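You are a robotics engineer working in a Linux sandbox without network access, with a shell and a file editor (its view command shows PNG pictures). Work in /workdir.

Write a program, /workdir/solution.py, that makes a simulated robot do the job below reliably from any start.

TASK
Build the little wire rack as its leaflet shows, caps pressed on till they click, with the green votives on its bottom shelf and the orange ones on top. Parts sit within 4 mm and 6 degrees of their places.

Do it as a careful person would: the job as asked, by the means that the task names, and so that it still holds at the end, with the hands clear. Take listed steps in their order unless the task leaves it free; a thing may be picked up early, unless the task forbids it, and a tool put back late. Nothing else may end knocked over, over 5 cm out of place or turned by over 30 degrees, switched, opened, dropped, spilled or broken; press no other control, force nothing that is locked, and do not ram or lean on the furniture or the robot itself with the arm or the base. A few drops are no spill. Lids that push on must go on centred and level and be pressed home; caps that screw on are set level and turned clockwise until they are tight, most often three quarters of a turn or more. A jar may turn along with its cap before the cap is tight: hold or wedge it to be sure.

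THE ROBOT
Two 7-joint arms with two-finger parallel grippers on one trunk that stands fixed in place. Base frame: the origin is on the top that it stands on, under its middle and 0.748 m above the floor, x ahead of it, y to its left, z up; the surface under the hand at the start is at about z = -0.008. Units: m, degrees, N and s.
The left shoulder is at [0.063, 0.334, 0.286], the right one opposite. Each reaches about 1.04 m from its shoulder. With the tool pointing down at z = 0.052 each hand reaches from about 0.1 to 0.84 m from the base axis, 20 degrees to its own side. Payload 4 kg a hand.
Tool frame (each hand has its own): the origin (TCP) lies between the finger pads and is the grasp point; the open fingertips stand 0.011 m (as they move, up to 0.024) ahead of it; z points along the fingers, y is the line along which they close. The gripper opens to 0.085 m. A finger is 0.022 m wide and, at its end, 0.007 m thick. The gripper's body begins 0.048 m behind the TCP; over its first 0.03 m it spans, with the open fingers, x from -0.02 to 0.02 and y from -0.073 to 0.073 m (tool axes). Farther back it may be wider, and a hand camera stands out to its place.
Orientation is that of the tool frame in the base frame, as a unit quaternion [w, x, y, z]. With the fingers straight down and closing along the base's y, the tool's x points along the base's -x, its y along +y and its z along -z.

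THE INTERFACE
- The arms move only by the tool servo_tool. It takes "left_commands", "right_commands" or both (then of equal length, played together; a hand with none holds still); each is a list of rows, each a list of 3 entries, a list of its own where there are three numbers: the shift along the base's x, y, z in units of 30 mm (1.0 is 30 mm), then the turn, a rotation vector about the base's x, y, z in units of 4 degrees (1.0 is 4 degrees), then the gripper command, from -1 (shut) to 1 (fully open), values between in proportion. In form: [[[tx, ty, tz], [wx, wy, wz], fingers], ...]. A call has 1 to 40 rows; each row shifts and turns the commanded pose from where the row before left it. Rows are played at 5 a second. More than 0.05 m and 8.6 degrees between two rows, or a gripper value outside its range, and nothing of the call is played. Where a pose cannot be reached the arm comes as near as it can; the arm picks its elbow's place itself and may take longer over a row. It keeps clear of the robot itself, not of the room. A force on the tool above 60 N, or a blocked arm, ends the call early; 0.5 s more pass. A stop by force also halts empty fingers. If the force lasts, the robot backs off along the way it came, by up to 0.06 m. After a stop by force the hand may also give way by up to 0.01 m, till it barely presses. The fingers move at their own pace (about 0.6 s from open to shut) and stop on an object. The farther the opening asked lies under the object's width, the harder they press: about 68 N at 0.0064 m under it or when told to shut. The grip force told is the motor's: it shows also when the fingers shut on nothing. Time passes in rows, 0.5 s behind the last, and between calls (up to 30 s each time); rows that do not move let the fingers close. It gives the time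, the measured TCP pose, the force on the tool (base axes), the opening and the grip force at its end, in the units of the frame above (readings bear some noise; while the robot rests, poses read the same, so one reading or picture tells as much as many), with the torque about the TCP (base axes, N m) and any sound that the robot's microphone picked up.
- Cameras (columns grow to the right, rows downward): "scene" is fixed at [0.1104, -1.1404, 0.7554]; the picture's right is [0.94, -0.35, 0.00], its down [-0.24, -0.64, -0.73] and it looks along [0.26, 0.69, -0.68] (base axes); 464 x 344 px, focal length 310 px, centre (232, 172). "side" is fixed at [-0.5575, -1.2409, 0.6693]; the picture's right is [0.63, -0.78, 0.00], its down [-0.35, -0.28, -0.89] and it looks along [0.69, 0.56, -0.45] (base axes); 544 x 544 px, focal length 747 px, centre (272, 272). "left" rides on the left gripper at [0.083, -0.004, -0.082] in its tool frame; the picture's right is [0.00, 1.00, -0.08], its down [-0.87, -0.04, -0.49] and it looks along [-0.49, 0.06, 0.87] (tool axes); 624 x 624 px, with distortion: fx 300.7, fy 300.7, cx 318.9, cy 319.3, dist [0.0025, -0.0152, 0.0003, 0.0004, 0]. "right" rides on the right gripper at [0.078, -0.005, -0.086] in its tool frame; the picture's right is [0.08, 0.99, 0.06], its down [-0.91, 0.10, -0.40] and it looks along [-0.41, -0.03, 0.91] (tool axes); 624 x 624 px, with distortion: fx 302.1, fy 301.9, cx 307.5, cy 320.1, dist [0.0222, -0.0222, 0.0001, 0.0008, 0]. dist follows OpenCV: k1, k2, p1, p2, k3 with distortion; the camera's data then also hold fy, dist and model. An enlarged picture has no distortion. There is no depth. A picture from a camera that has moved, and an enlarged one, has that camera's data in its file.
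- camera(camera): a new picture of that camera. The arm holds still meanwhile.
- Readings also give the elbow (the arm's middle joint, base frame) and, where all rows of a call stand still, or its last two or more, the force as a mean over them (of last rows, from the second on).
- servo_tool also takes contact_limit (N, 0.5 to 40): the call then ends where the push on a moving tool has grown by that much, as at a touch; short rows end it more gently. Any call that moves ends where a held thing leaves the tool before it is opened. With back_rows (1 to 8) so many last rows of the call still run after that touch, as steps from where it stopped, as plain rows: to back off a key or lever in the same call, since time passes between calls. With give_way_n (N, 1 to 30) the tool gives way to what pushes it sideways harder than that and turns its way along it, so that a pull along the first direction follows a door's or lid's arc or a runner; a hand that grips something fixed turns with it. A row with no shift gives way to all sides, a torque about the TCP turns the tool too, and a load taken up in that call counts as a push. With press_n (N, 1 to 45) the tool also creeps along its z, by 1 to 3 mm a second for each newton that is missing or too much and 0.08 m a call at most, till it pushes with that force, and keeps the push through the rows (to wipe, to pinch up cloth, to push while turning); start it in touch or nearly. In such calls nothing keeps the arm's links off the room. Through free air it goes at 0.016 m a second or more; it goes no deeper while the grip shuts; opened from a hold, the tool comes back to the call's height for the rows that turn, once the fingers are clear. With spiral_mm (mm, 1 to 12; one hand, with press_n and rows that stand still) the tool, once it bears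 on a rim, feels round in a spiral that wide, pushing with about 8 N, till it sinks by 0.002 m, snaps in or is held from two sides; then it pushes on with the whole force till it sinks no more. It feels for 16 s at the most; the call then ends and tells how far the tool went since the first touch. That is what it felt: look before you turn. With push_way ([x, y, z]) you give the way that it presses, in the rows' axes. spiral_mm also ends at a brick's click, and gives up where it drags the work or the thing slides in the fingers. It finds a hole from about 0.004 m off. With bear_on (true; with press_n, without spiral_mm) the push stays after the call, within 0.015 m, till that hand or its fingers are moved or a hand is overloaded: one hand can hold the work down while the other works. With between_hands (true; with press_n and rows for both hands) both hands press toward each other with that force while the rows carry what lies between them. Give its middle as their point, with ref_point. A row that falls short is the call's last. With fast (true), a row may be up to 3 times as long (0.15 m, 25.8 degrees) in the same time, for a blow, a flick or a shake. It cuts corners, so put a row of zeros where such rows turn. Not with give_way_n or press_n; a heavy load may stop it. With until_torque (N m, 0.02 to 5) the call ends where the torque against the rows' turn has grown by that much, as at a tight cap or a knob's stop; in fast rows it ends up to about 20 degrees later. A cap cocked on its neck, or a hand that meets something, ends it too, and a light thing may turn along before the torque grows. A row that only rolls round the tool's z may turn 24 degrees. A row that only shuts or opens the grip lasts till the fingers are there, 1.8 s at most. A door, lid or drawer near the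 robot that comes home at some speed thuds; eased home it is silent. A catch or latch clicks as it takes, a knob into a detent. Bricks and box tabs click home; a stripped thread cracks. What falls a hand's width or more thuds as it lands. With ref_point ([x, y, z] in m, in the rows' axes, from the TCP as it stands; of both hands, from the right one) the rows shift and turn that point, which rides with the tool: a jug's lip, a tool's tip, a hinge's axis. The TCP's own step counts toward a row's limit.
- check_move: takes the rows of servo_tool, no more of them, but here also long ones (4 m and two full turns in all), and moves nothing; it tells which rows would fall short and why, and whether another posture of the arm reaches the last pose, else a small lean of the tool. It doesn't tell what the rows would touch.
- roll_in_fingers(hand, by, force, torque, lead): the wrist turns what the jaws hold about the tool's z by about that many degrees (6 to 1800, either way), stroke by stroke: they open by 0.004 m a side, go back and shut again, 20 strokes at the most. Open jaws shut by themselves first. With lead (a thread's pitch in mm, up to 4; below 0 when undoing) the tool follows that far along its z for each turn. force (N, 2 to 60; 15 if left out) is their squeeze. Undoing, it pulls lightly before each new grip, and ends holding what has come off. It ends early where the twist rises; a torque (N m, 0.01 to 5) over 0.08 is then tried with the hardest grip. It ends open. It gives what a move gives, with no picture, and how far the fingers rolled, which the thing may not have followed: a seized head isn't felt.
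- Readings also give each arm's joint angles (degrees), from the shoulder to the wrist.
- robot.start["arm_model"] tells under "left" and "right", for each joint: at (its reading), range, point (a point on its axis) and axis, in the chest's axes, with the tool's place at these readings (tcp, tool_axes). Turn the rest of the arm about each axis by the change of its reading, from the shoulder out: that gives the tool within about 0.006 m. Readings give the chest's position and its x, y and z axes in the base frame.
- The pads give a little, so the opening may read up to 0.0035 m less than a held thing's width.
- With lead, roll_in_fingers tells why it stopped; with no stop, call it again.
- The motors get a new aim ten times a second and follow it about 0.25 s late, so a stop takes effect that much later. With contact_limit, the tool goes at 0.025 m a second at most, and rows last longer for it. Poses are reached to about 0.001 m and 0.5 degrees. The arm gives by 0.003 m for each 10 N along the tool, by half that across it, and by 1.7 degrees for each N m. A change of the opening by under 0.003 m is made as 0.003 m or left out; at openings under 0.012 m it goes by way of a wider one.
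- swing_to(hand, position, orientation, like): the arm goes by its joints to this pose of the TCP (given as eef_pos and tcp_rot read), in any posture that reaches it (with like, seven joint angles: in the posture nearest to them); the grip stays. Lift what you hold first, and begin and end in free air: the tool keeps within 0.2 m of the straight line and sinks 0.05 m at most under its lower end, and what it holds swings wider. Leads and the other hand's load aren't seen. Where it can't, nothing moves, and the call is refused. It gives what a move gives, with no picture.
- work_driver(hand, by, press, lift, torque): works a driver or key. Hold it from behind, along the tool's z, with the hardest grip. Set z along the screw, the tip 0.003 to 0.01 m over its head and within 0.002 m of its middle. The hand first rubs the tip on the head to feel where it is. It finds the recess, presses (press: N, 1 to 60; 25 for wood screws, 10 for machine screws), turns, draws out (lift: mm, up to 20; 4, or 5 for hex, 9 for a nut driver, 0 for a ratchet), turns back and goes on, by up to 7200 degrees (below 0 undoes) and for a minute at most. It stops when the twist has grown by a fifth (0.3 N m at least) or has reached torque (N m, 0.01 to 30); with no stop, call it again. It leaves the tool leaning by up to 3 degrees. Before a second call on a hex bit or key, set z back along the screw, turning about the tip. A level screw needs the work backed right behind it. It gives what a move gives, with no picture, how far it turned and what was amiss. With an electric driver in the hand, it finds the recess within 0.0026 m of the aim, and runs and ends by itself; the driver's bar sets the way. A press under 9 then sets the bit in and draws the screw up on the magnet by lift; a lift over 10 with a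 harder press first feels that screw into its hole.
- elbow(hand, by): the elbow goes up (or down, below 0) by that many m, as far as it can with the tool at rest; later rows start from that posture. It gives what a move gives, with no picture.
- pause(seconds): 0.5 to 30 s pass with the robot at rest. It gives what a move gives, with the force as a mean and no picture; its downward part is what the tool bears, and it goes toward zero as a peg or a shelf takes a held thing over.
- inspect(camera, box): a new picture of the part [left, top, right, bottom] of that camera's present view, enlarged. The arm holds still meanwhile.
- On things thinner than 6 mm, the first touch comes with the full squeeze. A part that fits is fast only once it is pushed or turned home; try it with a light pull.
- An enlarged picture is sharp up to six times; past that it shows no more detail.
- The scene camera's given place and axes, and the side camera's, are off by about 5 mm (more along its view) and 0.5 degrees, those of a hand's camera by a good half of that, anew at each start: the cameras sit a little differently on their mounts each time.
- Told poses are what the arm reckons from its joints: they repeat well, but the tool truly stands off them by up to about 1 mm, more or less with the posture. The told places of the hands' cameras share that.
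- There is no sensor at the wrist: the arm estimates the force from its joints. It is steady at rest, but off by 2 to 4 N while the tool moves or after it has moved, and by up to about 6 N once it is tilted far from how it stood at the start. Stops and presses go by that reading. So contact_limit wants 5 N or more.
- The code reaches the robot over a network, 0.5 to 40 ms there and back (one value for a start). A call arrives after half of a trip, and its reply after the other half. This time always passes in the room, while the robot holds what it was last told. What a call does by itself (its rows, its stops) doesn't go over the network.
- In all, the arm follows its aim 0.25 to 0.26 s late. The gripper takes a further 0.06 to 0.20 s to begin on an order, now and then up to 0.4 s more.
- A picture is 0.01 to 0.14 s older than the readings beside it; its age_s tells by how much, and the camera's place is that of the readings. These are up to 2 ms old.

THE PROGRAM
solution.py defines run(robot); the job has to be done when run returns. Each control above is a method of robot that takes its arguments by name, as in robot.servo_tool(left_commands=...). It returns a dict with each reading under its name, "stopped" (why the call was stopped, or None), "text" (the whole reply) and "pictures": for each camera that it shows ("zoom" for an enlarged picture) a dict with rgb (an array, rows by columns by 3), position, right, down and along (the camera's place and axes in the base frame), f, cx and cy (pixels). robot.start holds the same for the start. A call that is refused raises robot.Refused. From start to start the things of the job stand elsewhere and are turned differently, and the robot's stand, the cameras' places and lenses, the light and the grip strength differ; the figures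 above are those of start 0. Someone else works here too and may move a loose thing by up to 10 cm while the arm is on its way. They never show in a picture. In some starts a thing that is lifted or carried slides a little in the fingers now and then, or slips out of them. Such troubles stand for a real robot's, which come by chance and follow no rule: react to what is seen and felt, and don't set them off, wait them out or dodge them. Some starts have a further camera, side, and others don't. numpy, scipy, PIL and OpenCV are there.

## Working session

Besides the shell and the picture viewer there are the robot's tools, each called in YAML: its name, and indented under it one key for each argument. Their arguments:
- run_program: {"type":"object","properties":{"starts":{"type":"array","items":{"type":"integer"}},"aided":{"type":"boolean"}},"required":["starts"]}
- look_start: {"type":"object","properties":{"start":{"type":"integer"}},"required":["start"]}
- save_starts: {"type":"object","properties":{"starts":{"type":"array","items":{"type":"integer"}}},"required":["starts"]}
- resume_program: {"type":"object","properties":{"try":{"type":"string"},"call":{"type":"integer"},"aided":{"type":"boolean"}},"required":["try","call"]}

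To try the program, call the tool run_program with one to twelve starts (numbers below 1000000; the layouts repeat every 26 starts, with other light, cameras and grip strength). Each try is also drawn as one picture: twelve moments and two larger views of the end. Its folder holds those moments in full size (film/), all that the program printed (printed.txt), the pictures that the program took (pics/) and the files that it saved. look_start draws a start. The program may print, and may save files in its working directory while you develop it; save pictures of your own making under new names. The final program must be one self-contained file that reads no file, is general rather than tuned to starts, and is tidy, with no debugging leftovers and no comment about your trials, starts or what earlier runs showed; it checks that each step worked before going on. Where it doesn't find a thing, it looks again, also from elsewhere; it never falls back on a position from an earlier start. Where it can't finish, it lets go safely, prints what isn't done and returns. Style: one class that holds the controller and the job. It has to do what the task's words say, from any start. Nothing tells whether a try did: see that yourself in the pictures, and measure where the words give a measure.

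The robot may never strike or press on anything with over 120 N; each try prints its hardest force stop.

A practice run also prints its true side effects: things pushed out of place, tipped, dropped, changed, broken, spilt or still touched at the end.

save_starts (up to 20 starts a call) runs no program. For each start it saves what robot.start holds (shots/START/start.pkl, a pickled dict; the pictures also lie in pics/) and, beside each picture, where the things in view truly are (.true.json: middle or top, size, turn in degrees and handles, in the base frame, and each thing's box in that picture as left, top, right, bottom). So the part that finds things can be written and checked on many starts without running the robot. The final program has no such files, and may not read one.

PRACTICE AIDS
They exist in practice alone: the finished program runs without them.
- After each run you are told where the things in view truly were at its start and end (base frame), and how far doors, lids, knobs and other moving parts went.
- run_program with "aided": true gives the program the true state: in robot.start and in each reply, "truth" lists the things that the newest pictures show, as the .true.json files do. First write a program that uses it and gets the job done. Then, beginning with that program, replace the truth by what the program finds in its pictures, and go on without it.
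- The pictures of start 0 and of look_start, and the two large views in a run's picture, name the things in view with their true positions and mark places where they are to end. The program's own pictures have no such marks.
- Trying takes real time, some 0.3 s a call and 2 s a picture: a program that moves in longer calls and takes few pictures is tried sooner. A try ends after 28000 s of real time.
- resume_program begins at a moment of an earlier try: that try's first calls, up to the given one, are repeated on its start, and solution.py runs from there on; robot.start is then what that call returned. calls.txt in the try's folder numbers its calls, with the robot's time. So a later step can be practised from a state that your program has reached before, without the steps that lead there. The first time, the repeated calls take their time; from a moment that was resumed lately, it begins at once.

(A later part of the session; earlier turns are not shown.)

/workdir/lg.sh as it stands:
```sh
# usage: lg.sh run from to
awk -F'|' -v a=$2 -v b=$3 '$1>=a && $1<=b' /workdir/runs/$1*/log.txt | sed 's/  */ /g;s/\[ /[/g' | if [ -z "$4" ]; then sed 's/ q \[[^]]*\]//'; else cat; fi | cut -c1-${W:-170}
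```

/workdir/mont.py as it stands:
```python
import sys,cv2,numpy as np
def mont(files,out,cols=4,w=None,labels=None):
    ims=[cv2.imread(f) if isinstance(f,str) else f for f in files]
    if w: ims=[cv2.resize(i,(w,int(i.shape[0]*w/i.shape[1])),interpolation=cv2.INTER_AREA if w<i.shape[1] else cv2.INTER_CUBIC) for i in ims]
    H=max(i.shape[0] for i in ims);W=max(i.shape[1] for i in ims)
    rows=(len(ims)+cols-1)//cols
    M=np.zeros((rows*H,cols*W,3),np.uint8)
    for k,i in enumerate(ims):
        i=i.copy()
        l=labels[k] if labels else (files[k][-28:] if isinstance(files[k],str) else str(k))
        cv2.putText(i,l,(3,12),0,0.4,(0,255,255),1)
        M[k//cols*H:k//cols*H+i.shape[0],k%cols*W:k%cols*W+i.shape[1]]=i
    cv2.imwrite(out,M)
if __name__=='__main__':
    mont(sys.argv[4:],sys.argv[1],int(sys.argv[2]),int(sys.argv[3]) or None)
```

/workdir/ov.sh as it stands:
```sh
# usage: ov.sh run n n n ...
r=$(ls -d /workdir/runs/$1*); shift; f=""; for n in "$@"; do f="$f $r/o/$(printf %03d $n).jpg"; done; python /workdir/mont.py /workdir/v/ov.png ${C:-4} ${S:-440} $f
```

run_program:
  starts: [26,27,28,29,30,31,32,36,39,41,42,44]

```text
start 26: the program ran to its end; ended at 728 s after 558 calls; force stops 0; side effects: rack cap0 is still touched; picture: runs/013_start26/film.png
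truly, at the start (base frame, m): footed wire shelf middle [0.325, -0.4, 0.01], turned -85.0 degrees; long post middle [0.447, -0.518, 0.069], turned 174.0 degrees; long post middle [0.493, -0.422, 0.069], turned -81.0 degrees; long post middle [0.454, -0.39, 0.069], turned 118.0 degrees; long post middle [0.516, -0.52, 0.069], turned -43.0 degrees; small wire shelf middle [0.275, -0.14, 0.0], turned -95.0 degrees; short post middle [0.492, -0.5, 0.055], turned 35.0 degrees; short post middle [0.495, -0.382, 0.055], turned 157.0 degrees; short post middle [0.462, -0.347, 0.055], turned 19.0 degrees; short post middle [0.458, -0.559, 0.055], turned -69.0 degrees; small wire shelf middle [0.121, -0.68, 0.0], turned -176.0 degrees; guard rail middle [0.542, -0.696, 0.019], turned 90.0 degrees; guard rail middle [0.501, -0.695, 0.019], turned 90.0 degrees; green votive middle [0.492, -0.092, 0.018], turned -81.0 degrees; green votive middle [0.481, -0.231, 0.018], turned -120.0 degrees; orange votive middle [0.401, -0.202, 0.018], turned -160.0 degrees
truly, at the end (base frame, m): footed wire shelf middle [0.325, -0.4, 0.01], turned -85.0 degrees; long post middle [0.259, -0.297, 0.075], turned -151.0 degrees; long post middle [0.373, -0.287, 0.075], turned -61.0 degrees; long post middle [0.277, -0.512, 0.075], turned 93.0 degrees; long post middle [0.392, -0.502, 0.075], turned -53.0 degrees; small wire shelf middle [0.325, -0.399, 0.195], turned 95.0 degrees; short post middle [0.276, -0.512, 0.17], turned 10.0 degrees; short post middle [0.258, -0.296, 0.17], turned 176.0 degrees; short post middle [0.392, -0.502, 0.17], turned -6.0 degrees; short post middle [0.373, -0.288, 0.17], turned -36.0 degrees; small wire shelf middle [0.325, -0.4, 0.115], turned -85.0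 degrees; guard rail middle [0.542, -0.696, 0.019], turned 90.0 degrees; guard rail middle [0.501, -0.695, 0.019], turned 90.0 degrees; green votive middle [0.328, -0.436, 0.039], turned -136.0 degrees; green votive middle [0.322, -0.363, 0.039], turned -145.0 degrees; orange votive middle [0.401, -0.202, 0.018], turned -160.0 degrees
Not finished: a cap would not go into its place

start 27: the program ran to its end; ended at 918 s after 669 calls; force stops 0; side effects: rack rail1 was dropped, not set down; picture: runs/013_start27/film.png
truly, at the start (base frame, m): footed wire shelf middle [0.241, -0.279, 0.012], turned 89.0 degrees; long post middle [0.432, -0.382, 0.069], turned -128.0 degrees; long post middle [0.479, -0.256, 0.069], turned 105.0 degrees; long post middle [0.425, -0.349, 0.069], turned 130.0 degrees; long post middle [0.385, -0.323, 0.069], turned 78.0 degrees; small wire shelf middle [0.261, -0.048, 0.002], turned -3.0 degrees; short post middle [0.399, -0.375, 0.055], turned -159.0 degrees; short post middle [0.492, -0.284, 0.055], turned -135.0 degrees; short post middle [0.442, -0.22, 0.055], turned 123.0 degrees; short post middle [0.458, -0.284, 0.055], turned -138.0 degrees; small wire shelf middle [0.185, -0.548, 0.002], turned 73.0 degrees; guard rail middle [0.459, -0.537, 0.021], turned 78.0 degrees; guard rail middle [0.42, -0.529, 0.021], turned 78.0 degrees; green votive middle [0.471, -0.014, 0.02], turned -97.0 degrees; green votive middle [0.609, -0.058, 0.02], turned 69.0 degrees; orange votive middle [0.431, -0.065, 0.02], turned 166.0 degrees
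truly, at the end (base frame, m): footed wire shelf middle [0.241, -0.279, 0.012], turned 89.0 degrees; long post middle [0.188, -0.172, 0.075], turned -69.0 degrees; long post middle [0.183, -0.383, 0.075], turned 59.0 degrees; long post middle [0.3, -0.175, 0.075], turned 174.0 degrees; long post middle [0.296, -0.385, 0.075], turned 62.0 degrees; small wire shelf middle [0.242, -0.279, 0.192], turned -91.0 degrees; short post middle [0.184, -0.383, 0.167], turned -176.0 degrees; short post middle [0.296, -0.385, 0.167], turned -151.0 degrees; short post middle [0.188, -0.172, 0.167], turned 152.0 degrees; short post middle [0.3, -0.175, 0.167], turned -110.0 degrees; small wire shelf middle [0.242, -0.278, 0.114], turned -91.0 degrees; guard rail middle [0.305, -0.279, 0.21], turned 89.0 degrees; guard rail middle [0.151, -0.286, 0.01], turned 157.0 degrees; green votive middle [0.243, -0.317, 0.04], turned -129.0 degrees; green votive middle [0.243, -0.244, 0.04], turned -51.0 degrees; orange votive middle [0.241, -0.314, 0.224], turned 135.0 degrees

start 28: the program ran to its end; ended at 550 s after 455 calls; force stops 0; side effects: none; picture: runs/013_start28/film.png
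truly, at the start (base frame, m): footed wire shelf middle [0.26, -0.386, 0.008], turned -88.0 degrees; long post middle [0.379, -0.3, 0.064], turned 120.0 degrees; long post middle [0.407, -0.487, 0.064], turned 53.0 degrees; long post middle [0.423, -0.511, 0.064], turned -113.0 degrees; long post middle [0.36, -0.266, 0.064], turned -176.0 degrees; small wire shelf middle [0.225, -0.117, -0.003], turned -112.0 degrees; short post middle [0.43, -0.271, 0.05], turned -99.0 degrees; short post middle [0.389, -0.519, 0.05], turned 56.0 degrees; short post middle [0.398, -0.244, 0.05], turned -147.0 degrees; short post middle [0.371, -0.487, 0.05], turned 99.0 degrees; small wire shelf middle [0.246, -0.651, -0.003], turned -102.0 degrees; guard rail middle [0.469, -0.674, 0.016], turned 110.0 degrees; guard rail middle [0.432, -0.688, 0.016], turned 110.0 degrees; green votive middle [0.381, -0.359, 0.015], turned -43.0 degrees; green votive middle [0.475, -0.082, 0.015], turned -97.0 degrees; orange votive middle [0.45, -0.026, 0.015], turned -11.0 degrees
truly, at the end (base frame, m): footed wire shelf middle [0.261, -0.385, 0.008], turned -89.0 degrees; long post middle [0.319, -0.488, 0.07], turned 77.0 degrees; long post middle [0.208, -0.49, 0.07], turned 24.0 degrees; long post middle [0.204, -0.283, 0.07], turned -36.0 degrees; long post middle [0.314, -0.28, 0.07], turned -174.0 degrees; small wire shelf middle [0.225, -0.117, -0.003], turned -112.0 degrees; short post middle [0.314, -0.28, 0.161], turned -98.0 degrees; short post middle [0.319, -0.488, 0.161], turned 58.0 degrees; short post middle [0.204, -0.283, 0.161], turned -145.0 degrees; short post middle [0.209, -0.49, 0.161], turned 70.0 degrees; small wire shelf middle [0.261, -0.385, 0.108], turned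 -89.0 degrees; guard rail middle [0.469, -0.674, 0.016], turned 110.0 degrees; guard rail middle [0.432, -0.688, 0.016], turned 110.0 degrees; green votive middle [0.263, -0.42, 0.035], turned -41.0 degrees; green votive middle [0.261, -0.35, 0.035], turned -111.0 degrees; orange votive middle [0.45, -0.026, 0.015], turned -11.0 degrees
a shelf slipped out of the fingers
Not finished: dbg stop after drop

start 29: the program ran to its end; ended at 312 s after 269 calls; force stops 0; side effects: none; picture: runs/013_start29/film.png
truly, at the start (base frame, m): footed wire shelf middle [0.267, -0.254, 0.012], turned -91.0 degrees; long post middle [0.461, -0.379, 0.072], turned -14.0 degrees; long post middle [0.433, -0.2, 0.072], turned -106.0 degrees; long post middle [0.441, -0.159, 0.072], turned -111.0 degrees; long post middle [0.395, -0.212, 0.072], turned -26.0 degrees; small wire shelf middle [0.204, 0.008, 0.001], turned 89.0 degrees; short post middle [0.393, -0.371, 0.058], turned -142.0 degrees; short post middle [0.41, -0.337, 0.058], turned 65.0 degrees; short post middle [0.405, -0.177, 0.058], turned 130.0 degrees; short post middle [0.442, -0.346, 0.058], turned -54.0 degrees; small wire shelf middle [0.167, -0.525, 0.001], turned -5.0 degrees; guard rail middle [0.462, -0.567, 0.022], turned 97.0 degrees; guard rail middle [0.42, -0.572, 0.022], turned 97.0 degrees; green votive middle [0.541, 0.086, 0.02], turned 180.0 degrees; green votive middle [0.433, -0.277, 0.02], turned 119.0 degrees; orange votive middle [0.469, -0.041, 0.02], turned -89.0 degrees
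truly, at the end (base frame, m): footed wire shelf middle [0.267, -0.254, 0.012], turned -91.0 degrees; long post middle [0.324, -0.365, 0.079], turned -14.0 degrees; long post middle [0.209, -0.143, 0.079], turned -77.0 degrees; long post middle [0.327, -0.144, 0.079], turned -97.0 degrees; long post middle [0.206, -0.364, 0.079], turned -72.0 degrees; small wire shelf middle [0.204, 0.008, 0.001], turned 89.0 degrees; short post middle [0.393, -0.371, 0.058], turned -142.0 degrees; short post middle [0.41, -0.337, 0.058], turned 66.0 degrees; short post middle [0.405, -0.177, 0.058], turned 130.0 degrees; short post middle [0.442, -0.346, 0.058], turned -53.0 degrees; small wire shelf middle [0.167, -0.525, 0.001], turned -5.0 degrees; guard rail middle [0.462, -0.567, 0.022], turned 97.0 degrees; guard rail middle [0.42, -0.572, 0.022], turned 97.0 degrees; green votive middle [0.266, -0.293, 0.041], turned 131.0 degrees; green votive middle [0.371, -0.253, 0.016], turned -103.0 degrees; orange votive middle [0.469, -0.041, 0.02], turned -89.0 degrees
a votive slipped out of the fingers
Not finished: dbg stop after drop

start 30: the program ran to its end; ended at 827 s after 638 calls; force stops 0; side effects: none; picture: runs/013_start30/film.png
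truly, at the start (base frame, m): footed wire shelf middle [0.334, -0.411, 0.016], turned -93.0 degrees; long post middle [0.455, -0.318, 0.072], turned -4.0 degrees; long post middle [0.487, -0.31, 0.072], turned -166.0 degrees; long post middle [0.455, -0.489, 0.072], turned -25.0 degrees; long post middle [0.44, -0.525, 0.072], turned -81.0 degrees; small wire shelf middle [0.166, -0.126, 0.006], turned -73.0 degrees; short post middle [0.488, -0.355, 0.059], turned -72.0 degrees; short post middle [0.445, -0.368, 0.059], turned 15.0 degrees; short post middle [0.503, -0.552, 0.059], turned -8.0 degrees; short post middle [0.491, -0.512, 0.059], turned -8.0 degrees; small wire shelf middle [0.099, -0.594, 0.006], turned -173.0 degrees; guard rail middle [0.475, -0.708, 0.025], turned 108.0 degrees; guard rail middle [0.438, -0.72, 0.025], turned 108.0 degrees; green votive middle [0.368, -0.174, 0.024], turned -86.0 degrees; green votive middle [0.461, -0.142, 0.024], turned -114.0 degrees; orange votive middle [0.471, -0.207, 0.024], turned -140.0 degrees
truly, at the end (base frame, m): footed wire shelf middle [0.334, -0.411, 0.016], turned -93.0 degrees; long post middle [0.394, -0.312, 0.078], turned -8.0 degrees; long post middle [0.384, -0.517, 0.078], turned 160.0 degrees; long post middle [0.285, -0.306, 0.078], turned 2.0 degrees; long post middle [0.274, -0.511, 0.078], turned -99.0 degrees; small wire shelf middle [0.335, -0.412, 0.192], turned -93.0 degrees; short post middle [0.285, -0.306, 0.168], turned -60.0 degrees; short post middle [0.274, -0.512, 0.168], turned -18.0 degrees; short post middle [0.383, -0.517, 0.168], turned -11.0 degrees; short post middle [0.394, -0.312, 0.168], turned 18.0 degrees; small wire shelf middle [0.335, -0.412, 0.116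], turned -93.0 degrees; guard rail middle [0.396, -0.414, 0.21], turned 87.0 degrees; guard rail middle [0.273, -0.408, 0.21], turned 87.0 degrees; green votive middle [0.338, -0.377, 0.043], turned -120.0 degrees; green votive middle [0.332, -0.447, 0.043], turned -177.0 degrees; orange votive middle [0.332, -0.447, 0.223], turned -173.0 degrees

start 31: the program ran to its end; ended at 859 s after 629 calls; force stops 0; side effects: none; picture: runs/013_start31/film.png
truly, at the start (base frame, m): footed wire shelf middle [0.252, -0.248, 0.014], turned 161.0 degrees; long post middle [0.532, -0.4, 0.068], turned 42.0 degrees; long post middle [0.48, -0.411, 0.068], turned -144.0 degrees; long post middle [0.498, -0.186, 0.068], turned -124.0 degrees; long post middle [0.489, -0.44, 0.068], turned 35.0 degrees; small wire shelf middle [0.23, -0.017, 0.004], turned 21.0 degrees; short post middle [0.492, -0.222, 0.055], turned -106.0 degrees; short post middle [0.521, -0.373, 0.055], turned 53.0 degrees; short post middle [0.446, -0.178, 0.055], turned -93.0 degrees; short post middle [0.46, -0.218, 0.055], turned -178.0 degrees; small wire shelf middle [0.19, -0.554, 0.004], turned 63.0 degrees; guard rail middle [0.528, -0.57, 0.022], turned 72.0 degrees; guard rail middle [0.492, -0.558, 0.022], turned 72.0 degrees; green votive middle [0.446, 0.043, 0.021], turned -117.0 degrees; green votive middle [0.571, 0.067, 0.021], turned 66.0 degrees; orange votive middle [0.524, -0.101, 0.021], turned -77.0 degrees
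truly, at the end (base frame, m): footed wire shelf middle [0.252, -0.248, 0.014], turned 161.0 degrees; long post middle [0.33, -0.331, 0.074], turned 53.0 degrees; long post middle [0.174, -0.165, 0.074], turned -74.0 degrees; long post middle [0.14, -0.266, 0.074], turned -159.0 degrees; long post middle [0.364, -0.229, 0.074], turned 75.0 degrees; small wire shelf middle [0.252, -0.248, 0.111], turned -19.0 degrees; short post middle [0.364, -0.23, 0.162], turned -95.0 degrees; short post middle [0.33, -0.331, 0.162], turned 64.0 degrees; short post middle [0.14, -0.267, 0.162], turned -82.0 degrees; short post middle [0.174, -0.165, 0.162], turned -136.0 degrees; small wire shelf middle [0.253, -0.248, 0.185], turned 161.0 degrees; guard rail middle [0.272, -0.191, 0.203], turned 161.0 degrees; guard rail middle [0.233, -0.305, 0.203], turned 161.0 degrees; green votive middle [0.284, -0.26, 0.04], turned -151.0 degrees; green votive middle [0.219, -0.238, 0.04], turned 17.0 degrees; orange votive middle [0.286, -0.259, 0.216], turned -95.0 degrees

start 32: the program ran to its end; ended at 966 s after 712 calls; force stops 0; side effects: none; picture: runs/013_start32/film.png
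truly, at the start (base frame, m): footed wire shelf middle [0.268, -0.065, 0.01], turned 16.0 degrees; long post middle [0.477, -0.069, 0.071], turned -77.0 degrees; long post middle [0.494, 0.012, 0.071], turned 160.0 degrees; long post middle [0.493, -0.173, 0.071], turned 138.0 degrees; long post middle [0.457, -0.181, 0.071], turned -168.0 degrees; small wire shelf middle [0.271, 0.21, -0.001], turned -93.0 degrees; short post middle [0.508, -0.018, 0.056], turned -137.0 degrees; short post middle [0.522, -0.161, 0.056], turned -112.0 degrees; short post middle [0.457, -0.029, 0.056], turned 145.0 degrees; short post middle [0.505, -0.204, 0.056], turned 153.0 degrees; small wire shelf middle [0.344, -0.367, -0.001], turned -86.0 degrees; guard rail middle [0.503, -0.383, 0.02], turned 97.0 degrees; guard rail middle [0.46, -0.388, 0.02], turned 97.0 degrees; green votive middle [0.44, 0.274, 0.018], turned 177.0 degrees; green votive middle [0.418, 0.167, 0.018], turned -87.0 degrees; orange votive middle [0.493, 0.137, 0.018], turned 85.0 degrees
truly, at the end (base frame, m): footed wire shelf middle [0.269, -0.068, 0.01], turned 16.0 degrees; long post middle [0.394, -0.094, 0.078], turned -91.0 degrees; long post middle [0.177, -0.158, 0.078], turned 115.0 degrees; long post middle [0.144, -0.042, 0.078], turned 109.0 degrees; long post middle [0.36, 0.021, 0.078], turned -166.0 degrees; small wire shelf middle [0.269, -0.068, 0.119], turned -164.0 degrees; short post middle [0.178, -0.158, 0.177], turned 179.0 degrees; short post middle [0.361, 0.021, 0.177], turned -110.0 degrees; short post middle [0.394, -0.094, 0.177], turned 132.0 degrees; short post middle [0.144, -0.042, 0.177], turned -145.0 degrees; small wire shelf middle [0.27, -0.068, 0.203],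 turned 16.0 degrees; guard rail middle [0.25, -0.002, 0.223], turned -164.0 degrees; guard rail middle [0.303, -0.196, -0.006], turned -51.0 degrees; green votive middle [0.306, -0.06, 0.04], turned 133.0 degrees; green votive middle [0.232, -0.081, 0.04], turned -131.0 degrees; orange votive middle [0.234, -0.08, 0.237], turned 87.0 degrees
the fingers missed a cap

start 36: the program ran to its end; ended at 93 s after 110 calls; force stops 0; side effects: none; picture: runs/013_start36/film.png
truly, at the start (base frame, m): footed wire shelf middle [0.209, -0.279, 0.009], turned 95.0 degrees; long post middle [0.465, -0.385, 0.068], turned 127.0 degrees; long post middle [0.456, -0.344, 0.068], turned -69.0 degrees; long post middle [0.419, -0.349, 0.068], turned -143.0 degrees; long post middle [0.443, -0.403, 0.068], turned -148.0 degrees; small wire shelf middle [0.218, 0.014, -0.002], turned -179.0 degrees; short post middle [0.495, -0.199, 0.053], turned -111.0 degrees; short post middle [0.484, -0.165, 0.053], turned -60.0 degrees; short post middle [0.45, -0.174, 0.053], turned 165.0 degrees; short post middle [0.435, -0.212, 0.053], turned 156.0 degrees; small wire shelf middle [0.203, -0.531, -0.002], turned 5.0 degrees; guard rail middle [0.42, -0.541, 0.018], turned 88.0 degrees; guard rail middle [0.379, -0.539, 0.018], turned 88.0 degrees; green votive middle [0.417, 0.026, 0.017], turned 105.0 degrees; green votive middle [0.477, -0.017, 0.017], turned 36.0 degrees; orange votive middle [0.604, 0.043, 0.017], turned 43.0 degrees
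truly, at the end (base frame, m): footed wire shelf middle [0.209, -0.279, 0.009], turned 95.0 degrees; long post middle [0.465, -0.385, 0.068], turned 127.0 degrees; long post middle [0.456, -0.344, 0.068], turned -69.0 degrees; long post middle [0.419, -0.349, 0.068], turned -143.0 degrees; long post middle [0.443, -0.403, 0.068], turned -148.0 degrees; small wire shelf middle [0.218, 0.014, -0.002], turned -179.0 degrees; short post middle [0.495, -0.199, 0.053], turned -111.0 degrees; short post middle [0.484, -0.165, 0.053], turned -60.0 degrees; short post middle [0.45, -0.174, 0.053], turned 165.0 degrees; short post middle [0.435, -0.212, 0.053], turned 156.0 degrees; small wire shelf middle [0.203, -0.531, -0.002], turned 5.0 degrees; guard rail middle [0.42, -0.541, 0.018], turned 88.0 degrees; guard rail middle [0.379, -0.539, 0.018], turned 88.0 degrees; green votive middle [0.417, 0.026, 0.017], turned 105.0 degrees; green votive middle [0.477, -0.017, 0.017], turned 36.0 degrees; orange votive middle [0.604, 0.043, 0.017], turned 43.0 degrees
Not finished: the robot refused a move: it found no way there; nothing moved

start 39: the program ran to its end; ended at 460 s after 373 calls; force stops 0; side effects: none; picture: runs/013_start39/film.png
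truly, at the start (base frame, m): footed wire shelf middle [0.209, -0.026, 0.016], turned 84.0 degrees; long post middle [0.449, 0.067, 0.076], turned -129.0 degrees; long post middle [0.446, 0.017, 0.076], turned 51.0 degrees; long post middle [0.359, -0.179, 0.076], turned -56.0 degrees; long post middle [0.361, -0.228, 0.076], turned 98.0 degrees; small wire shelf middle [0.245, 0.208, 0.006], turned 171.0 degrees; short post middle [0.473, 0.085, 0.061], turned -68.0 degrees; short post middle [0.397, -0.165, 0.061], turned -6.0 degrees; short post middle [0.418, -0.209, 0.061], turned -110.0 degrees; short post middle [0.472, 0.043, 0.061], turned 55.0 degrees; small wire shelf middle [0.195, -0.304, 0.006], turned -94.0 degrees; guard rail middle [0.511, -0.311, 0.026], turned 83.0 degrees; guard rail middle [0.47, -0.306, 0.026], turned 83.0 degrees; green votive middle [0.475, 0.266, 0.024], turned -129.0 degrees; green votive middle [0.436, -0.082, 0.024], turned -155.0 degrees; orange votive middle [0.562, 0.26, 0.024], turned 12.0 degrees
truly, at the end (base frame, m): footed wire shelf middle [0.209, -0.026, 0.016], turned 83.0 degrees; long post middle [0.139, -0.127, 0.082], turned 86.0 degrees; long post middle [0.165, 0.089, 0.082], turned 15.0 degrees; long post middle [0.255, -0.141, 0.082], turned -63.0 degrees; long post middle [0.28, 0.076, 0.082], turned 107.0 degrees; small wire shelf middle [0.21, -0.026, 0.122], turned 83.0 degrees; short post middle [0.255, -0.141, 0.177], turned -105.0 degrees; short post middle [0.28, 0.076, 0.177], turned 1.0 degrees; short post middle [0.418, -0.209, 0.061], turned -110.0 degrees; short post middle [0.374, -0.005, 0.007], turned 89.0 degrees; small wire shelf middle [0.195, -0.304, 0.006], turned -94.0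 degrees; guard rail middle [0.511, -0.311, 0.026], turned 83.0 degrees; guard rail middle [0.47, -0.306, 0.026], turned 83.0 degrees; green votive middle [0.214, 0.006, 0.045], turned 176.0 degrees; green votive middle [0.205, -0.064, 0.045], turned -177.0 degrees; orange votive middle [0.562, 0.26, 0.024], turned 12.0 degrees
a short post slipped out of the fingers
Not finished: dbg stop after drop

start 41: the program ran to its end; ended at 90 s after 110 calls; force stops 0; side effects: none; picture: runs/013_start41/film.png
truly, at the start (base frame, m): footed wire shelf middle [0.223, -0.355, 0.017], turned -98.0 degrees; long post middle [0.418, -0.471, 0.071], turned 46.0 degrees; long post middle [0.429, -0.44, 0.071], turned 37.0 degrees; long post middle [0.391, -0.418, 0.071], turned 10.0 degrees; long post middle [0.378, -0.222, 0.071], turned -156.0 degrees; small wire shelf middle [0.203, -0.011, 0.007], turned 167.0 degrees; short post middle [0.435, -0.27, 0.057], turned 169.0 degrees; short post middle [0.42, -0.238, 0.057], turned 143.0 degrees; short post middle [0.387, -0.449, 0.057], turned 147.0 degrees; short post middle [0.394, -0.286, 0.057], turned -19.0 degrees; small wire shelf middle [0.249, -0.646, 0.007], turned -97.0 degrees; guard rail middle [0.441, -0.677, 0.025], turned 79.0 degrees; guard rail middle [0.403, -0.67, 0.025], turned 79.0 degrees; green votive middle [0.385, 0.028, 0.024], turned -88.0 degrees; green votive middle [0.159, -0.183, 0.024], turned -20.0 degrees; orange votive middle [0.441, -0.122, 0.024], turned 100.0 degrees
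truly, at the end (base frame, m): footed wire shelf middle [0.223, -0.355, 0.017], turned -98.0 degrees; long post middle [0.418, -0.471, 0.071], turned 46.0 degrees; long post middle [0.429, -0.44, 0.071], turned 37.0 degrees; long post middle [0.391, -0.418, 0.071], turned 10.0 degrees; long post middle [0.378, -0.222, 0.071], turned -156.0 degrees; small wire shelf middle [0.203, -0.011, 0.007], turned 167.0 degrees; short post middle [0.435, -0.27, 0.057], turned 169.0 degrees; short post middle [0.42, -0.238, 0.057], turned 143.0 degrees; short post middle [0.387, -0.449, 0.057], turned 147.0 degrees; short post middle [0.394, -0.286, 0.057], turned -19.0 degrees; small wire shelf middle [0.249, -0.646, 0.007], turned -97.0 degrees; guard rail middle [0.441, -0.677, 0.025], turned 79.0 degrees; guard rail middle [0.403, -0.67, 0.025], turned 79.0 degrees; green votive middle [0.385, 0.028, 0.024], turned -88.0 degrees; green votive middle [0.159, -0.183, 0.024], turned -20.0 degrees; orange votive middle [0.441, -0.122, 0.024], turned 100.0 degrees
Not finished: the robot refused a move: it found no way there; nothing moved

start 42: the program ran to its end; ended at 432 s after 371 calls; force stops 0; side effects: rack shelf1 was dropped, not set down; picture: runs/013_start42/film.png
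truly, at the start (base frame, m): footed wire shelf middle [0.293, -0.43, 0.009], turned -93.0 degrees; long post middle [0.462, -0.533, 0.066], turned -88.0 degrees; long post middle [0.415, -0.354, 0.066], turned -53.0 degrees; long post middle [0.445, -0.31, 0.066], turned -116.0 degrees; long post middle [0.416, -0.523, 0.066], turned 19.0 degrees; small wire shelf middle [0.228, -0.115, -0.002], turned -78.0 degrees; short post middle [0.466, -0.33, 0.052], turned -40.0 degrees; short post middle [0.443, -0.483, 0.052], turned 171.0 degrees; short post middle [0.469, -0.5, 0.052], turned 43.0 degrees; short post middle [0.407, -0.317, 0.052], turned -12.0 degrees; small wire shelf middle [0.059, -0.627, -0.002], turned -5.0 degrees; guard rail middle [0.401, -0.69, 0.018], turned 72.0 degrees; guard rail middle [0.362, -0.678, 0.018], turned 72.0 degrees; green votive middle [0.374, -0.236, 0.017], turned -63.0 degrees; green votive middle [0.453, -0.175, 0.017], turned 103.0 degrees; orange votive middle [0.473, -0.027, 0.017], turned -132.0 degrees
truly, at the end (base frame, m): footed wire shelf middle [0.293, -0.43, 0.009], turned -93.0 degrees; long post middle [0.356, -0.328, 0.073], turned -62.0 degrees; long post middle [0.243, -0.321, 0.073], turned -41.0 degrees; long post middle [0.23, -0.532, 0.073], turned -164.0 degrees; long post middle [0.343, -0.539, 0.073], turned 15.0 degrees; small wire shelf middle [0.228, -0.115, -0.002], turned -78.0 degrees; short post middle [0.466, -0.33, 0.052], turned -40.0 degrees; short post middle [0.443, -0.483, 0.052], turned 171.0 degrees; short post middle [0.469, -0.5, 0.052], turned 43.0 degrees; short post middle [0.407, -0.317, 0.052], turned -12.0 degrees; small wire shelf middle [-0.002, -0.622, -0.002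], turned -1.0 degrees; guard rail middle [0.401, -0.69, 0.018], turned 72.0 degrees; guard rail middle [0.362, -0.678, 0.018], turned 72.0 degrees; green votive middle [0.296, -0.393, 0.037], turned -67.0 degrees; green votive middle [0.292, -0.466, 0.037], turned 54.0 degrees; orange votive middle [0.473, -0.027, 0.017], turned -132.0 degrees
a votive is not where it was
a shelf slipped out of the fingers
Not finished: dbg stop after drop

start 44: the program ran to its end; ended at 313 s after 244 calls; force stops 0; side effects: none; picture: runs/013_start44/film.png
truly, at the start (base frame, m): footed wire shelf middle [0.225, -0.308, 0.012], turned -102.0 degrees; long post middle [0.358, -0.255, 0.065], turned -177.0 degrees; long post middle [0.381, -0.534, 0.065], turned 39.0 degrees; long post middle [0.344, -0.49, 0.065], turned -101.0 degrees; long post middle [0.357, -0.314, 0.065], turned -4.0 degrees; small wire shelf middle [0.191, -0.104, 0.002], turned -8.0 degrees; short post middle [0.37, -0.287, 0.052], turned 167.0 degrees; short post middle [0.387, -0.242, 0.052], turned 178.0 degrees; short post middle [0.415, -0.478, 0.052], turned -55.0 degrees; short post middle [0.371, -0.506, 0.052], turned 44.0 degrees; small wire shelf middle [0.206, -0.604, 0.002], turned 70.0 degrees; guard rail middle [0.42, -0.661, 0.02], turned 78.0 degrees; guard rail middle [0.384, -0.653, 0.02], turned 78.0 degrees; green votive middle [0.398, -0.399, 0.019], turned 53.0 degrees; green votive middle [0.409, 0.006, 0.019], turned 14.0 degrees; orange votive middle [0.278, 0.042, 0.019], turned -84.0 degrees
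truly, at the end (base frame, m): footed wire shelf middle [0.224, -0.309, 0.012], turned -102.0 degrees; long post middle [0.194, -0.203, 0.071], turned 171.0 degrees; long post middle [0.151, -0.394, 0.071], turned 57.0 degrees; long post middle [0.254, -0.417, 0.071], turned -99.0 degrees; long post middle [0.296, -0.225, 0.071], turned 14.0 degrees; small wire shelf middle [0.191, -0.104, 0.002], turned -8.0 degrees; short post middle [0.37, -0.287, 0.052], turned 167.0 degrees; short post middle [0.387, -0.242, 0.052], turned 178.0 degrees; short post middle [0.415, -0.478, 0.052], turned -55.0 degrees; short post middle [0.371, -0.506, 0.052], turned 44.0 degrees; small wire shelf middle [0.206, -0.604, 0.002], turned 70.0 degrees; guard rail middle [0.42, -0.661, 0.02], turned 78.0 degrees; guard rail middle [0.384, -0.653, 0.02], turned 78.0 degrees; green votive middle [0.216, -0.344, 0.038], turned 40.0 degrees; green votive middle [0.231, -0.279, 0.038], turned -12.0 degrees; orange votive middle [0.278, 0.042, 0.019], turned -84.0 degrees
Not finished: the robot refused a move: it found no way there; nothing moved
```

```bash
cd /workdir
for s in 26 27 28 29 30 31 32 36 39 41 42 44; do echo "$s: $(grep '!!\|END' runs/013_start$s/log.txt | cut -c1-75 | tr '\n' ';')"; done
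for s in 28 29 39 42; do echo == $s; n=$(grep -m1 'slipped' runs/013_start$s/log.txt | cut -d'|' -f1); W=260 sh lg.sh 013_start$s $((n-5)) $((n+1)) | grep -v '!!'; done
```

```text
26: 558|728 !! carry a cap would not go into its place;558|728 END real 1188 cpu 46 MB 266;
27: 669|918 END real 1416 cpu 50 MB 264;
28: 417|520 !! pick a shelf slipped out of the fingers;455|550 !! carry dbg stop after drop;455|550 END real 728 cpu 40 MB 271;
29: 230|285 !! put a votive slipped out of the fingers;269|312 !! carry dbg stop after drop;269|312 END real 429 cpu 30 MB 277;
30: 638|827 END real 1306 cpu 50 MB 266;
31: 629|859 END real 1242 cpu 51 MB 267;
32: 492|646 !! pick the fingers missed a cap;712|966 END real 1553 cpu 55 MB 266;
36: 110|93 !! find_rack the robot refused a move: it found no way there; nothin;110|93 END real 195 cpu 27 MB 270;
39: 331|424 !! put a short post slipped out of the fingers;373|460 !! carry dbg stop after drop;373|460 END real 612 cpu 39 MB 267;
41: 110|90 !! find_rack the robot refused a move: it found no way there; nothin;110|90 END real 215 cpu 25 MB 266;
42: 257|332 !! pick a votive is not where it was;336|410 !! put a shelf slipped out of the fingers;371|432 !! carry dbg stop after drop;371|432 END real 557 cpu 41 MB 263;
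44: 244|313 !! find_rack the robot refused a move: it found no way there; nothi;244|313 END real 433 cpu 32 MB 264;
== 28
413|512 M locate #84 [0.2 -0.5 0.4 0.0 0.0 0.0] 60/0.1/0 77/0.1/-0 64/0.1/0 83/0.0/-0 93/0.1/0 80/0.1/1
414|514 servo r [263.5 -21.6 55.6] F [-2.0 -1.6 1.5] w 16.0 0.1 
415|518 servo r [263.6 -20.7 14.8] F [1.1 -2.2 1.7] w 16.0 0.0 
416|519 servo r [263.6 -20.4 14.8] F [0.0 -2.6 1.6] w 3.5 69.1 
417|520 servo r [263.2 -20.1 45.3] F [-0.8 -1.9 1.1] w 0.0 58.8 * {'stopped': 'stopped in row 6 (right hand): the held thing left the tool; the commanded pose is now the measured one', 'stopped in row 6 (right hand)': 'the held thing left the tool; the command
418|522 servo r [263.1 -20.1 45.2] F [-0.8 -1.8 0.8] w 16.0 0.1 
== 29
225|276 M locate #28 [-0.7 0.1 -0.0 0.0 0.0 0.0] 63/0.0/-0
226|277 servo l [427.8 -270.2 82.1] F [0.0 0.5 3.6] w 58.8 0.0 
227|281 servo l [433.0 -275.6 42.8] F [-0.1 -0.7 1.2] w 58.8 0.1 
228|282 servo l [432.9 -275.7 42.8] F [-0.1 -0.4 1.3] w 45.6 25.8 
229|284 servo l [432.7 -275.8 77.8] F [0.8 0.9 0.0] w 45.6 26.2 
230|285 servo l [432.8 -275.3 197.8] F [-1.3 -0.1 1.2] w 41.2 0.1 * {'stopped': 'stopped in row 4 (left hand): the held thing left the tool; the commanded pose is now the measured one', 'stopped in row 4 (left hand)': 'the held thing left the tool; the command
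231|286 servo l [432.9 -275.3 197.8] F [-1.1 0.4 1.7] w 58.0 0.1 
== 39
326|415 servo l [471.1 44.1 106.5] F [1.9 -0.5 -0.7] w 19.2 0.0 
327|416 servo l [471.2 44.1 106.6] F [1.9 -0.6 -0.4] w 9.2 78.5 
328|418 servo l [471.6 43.8 141.9] F [1.0 0.5 -1.6] w 9.2 78.7 
329|420 servo l [471.6 44.1 269.1] F [0.9 -0.5 -0.9] w 9.2 78.5 
330|422 swing l [345.5 -17.7 269.9] F [0.4 0.3 -0.1] w 9.2 78.7 
331|424 swing l [279.2 9.2 286.0] F [1.2 0.2 -1.3] w 0.0 57.7 * {'stopped': 'stopped (left hand): the held thing left the tool; the commanded pose is now the measured one', 'heard': 'thud', 'stopped (left hand)': 'the held thing left the tool; the commanded po
332|425 servo l [280.3 7.9 285.4] F [0.8 0.2 -1.4] w 18.9 0.0 
== 42
331|401 M locate #46 [-0.0 -0.5 -0.2 0.0 0.0 -0.0] 83/0.1/0 67/0.0/0 82/0.0/0 93/0.0/0 93/0.1/-0 96/0.0/-0
332|403 servo r [-46.9 -619.1 56.5] F [1.2 -0.1 0.8] w 16.8 0.1 
333|406 servo r [-45.6 -617.5 16.9] F [0.7 -0.1 0.6] w 16.8 0.1 
334|407 servo r [-45.7 -617.7 16.9] F [0.4 -1.1 1.4] w 3.5 18.2 
335|409 servo r [-45.9 -618.3 52.5] F [-0.2 -0.7 -3.8] w 5.3 19.8 
336|410 servo r [-45.7 -617.1 200.3] F [-0.7 -0.9 -3.3] w 10.9 20.6 
337|412 servo r [-45.8 -617.8 199.5] F [-0.5 0.6 0.9] w 16.1 0.1 
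```

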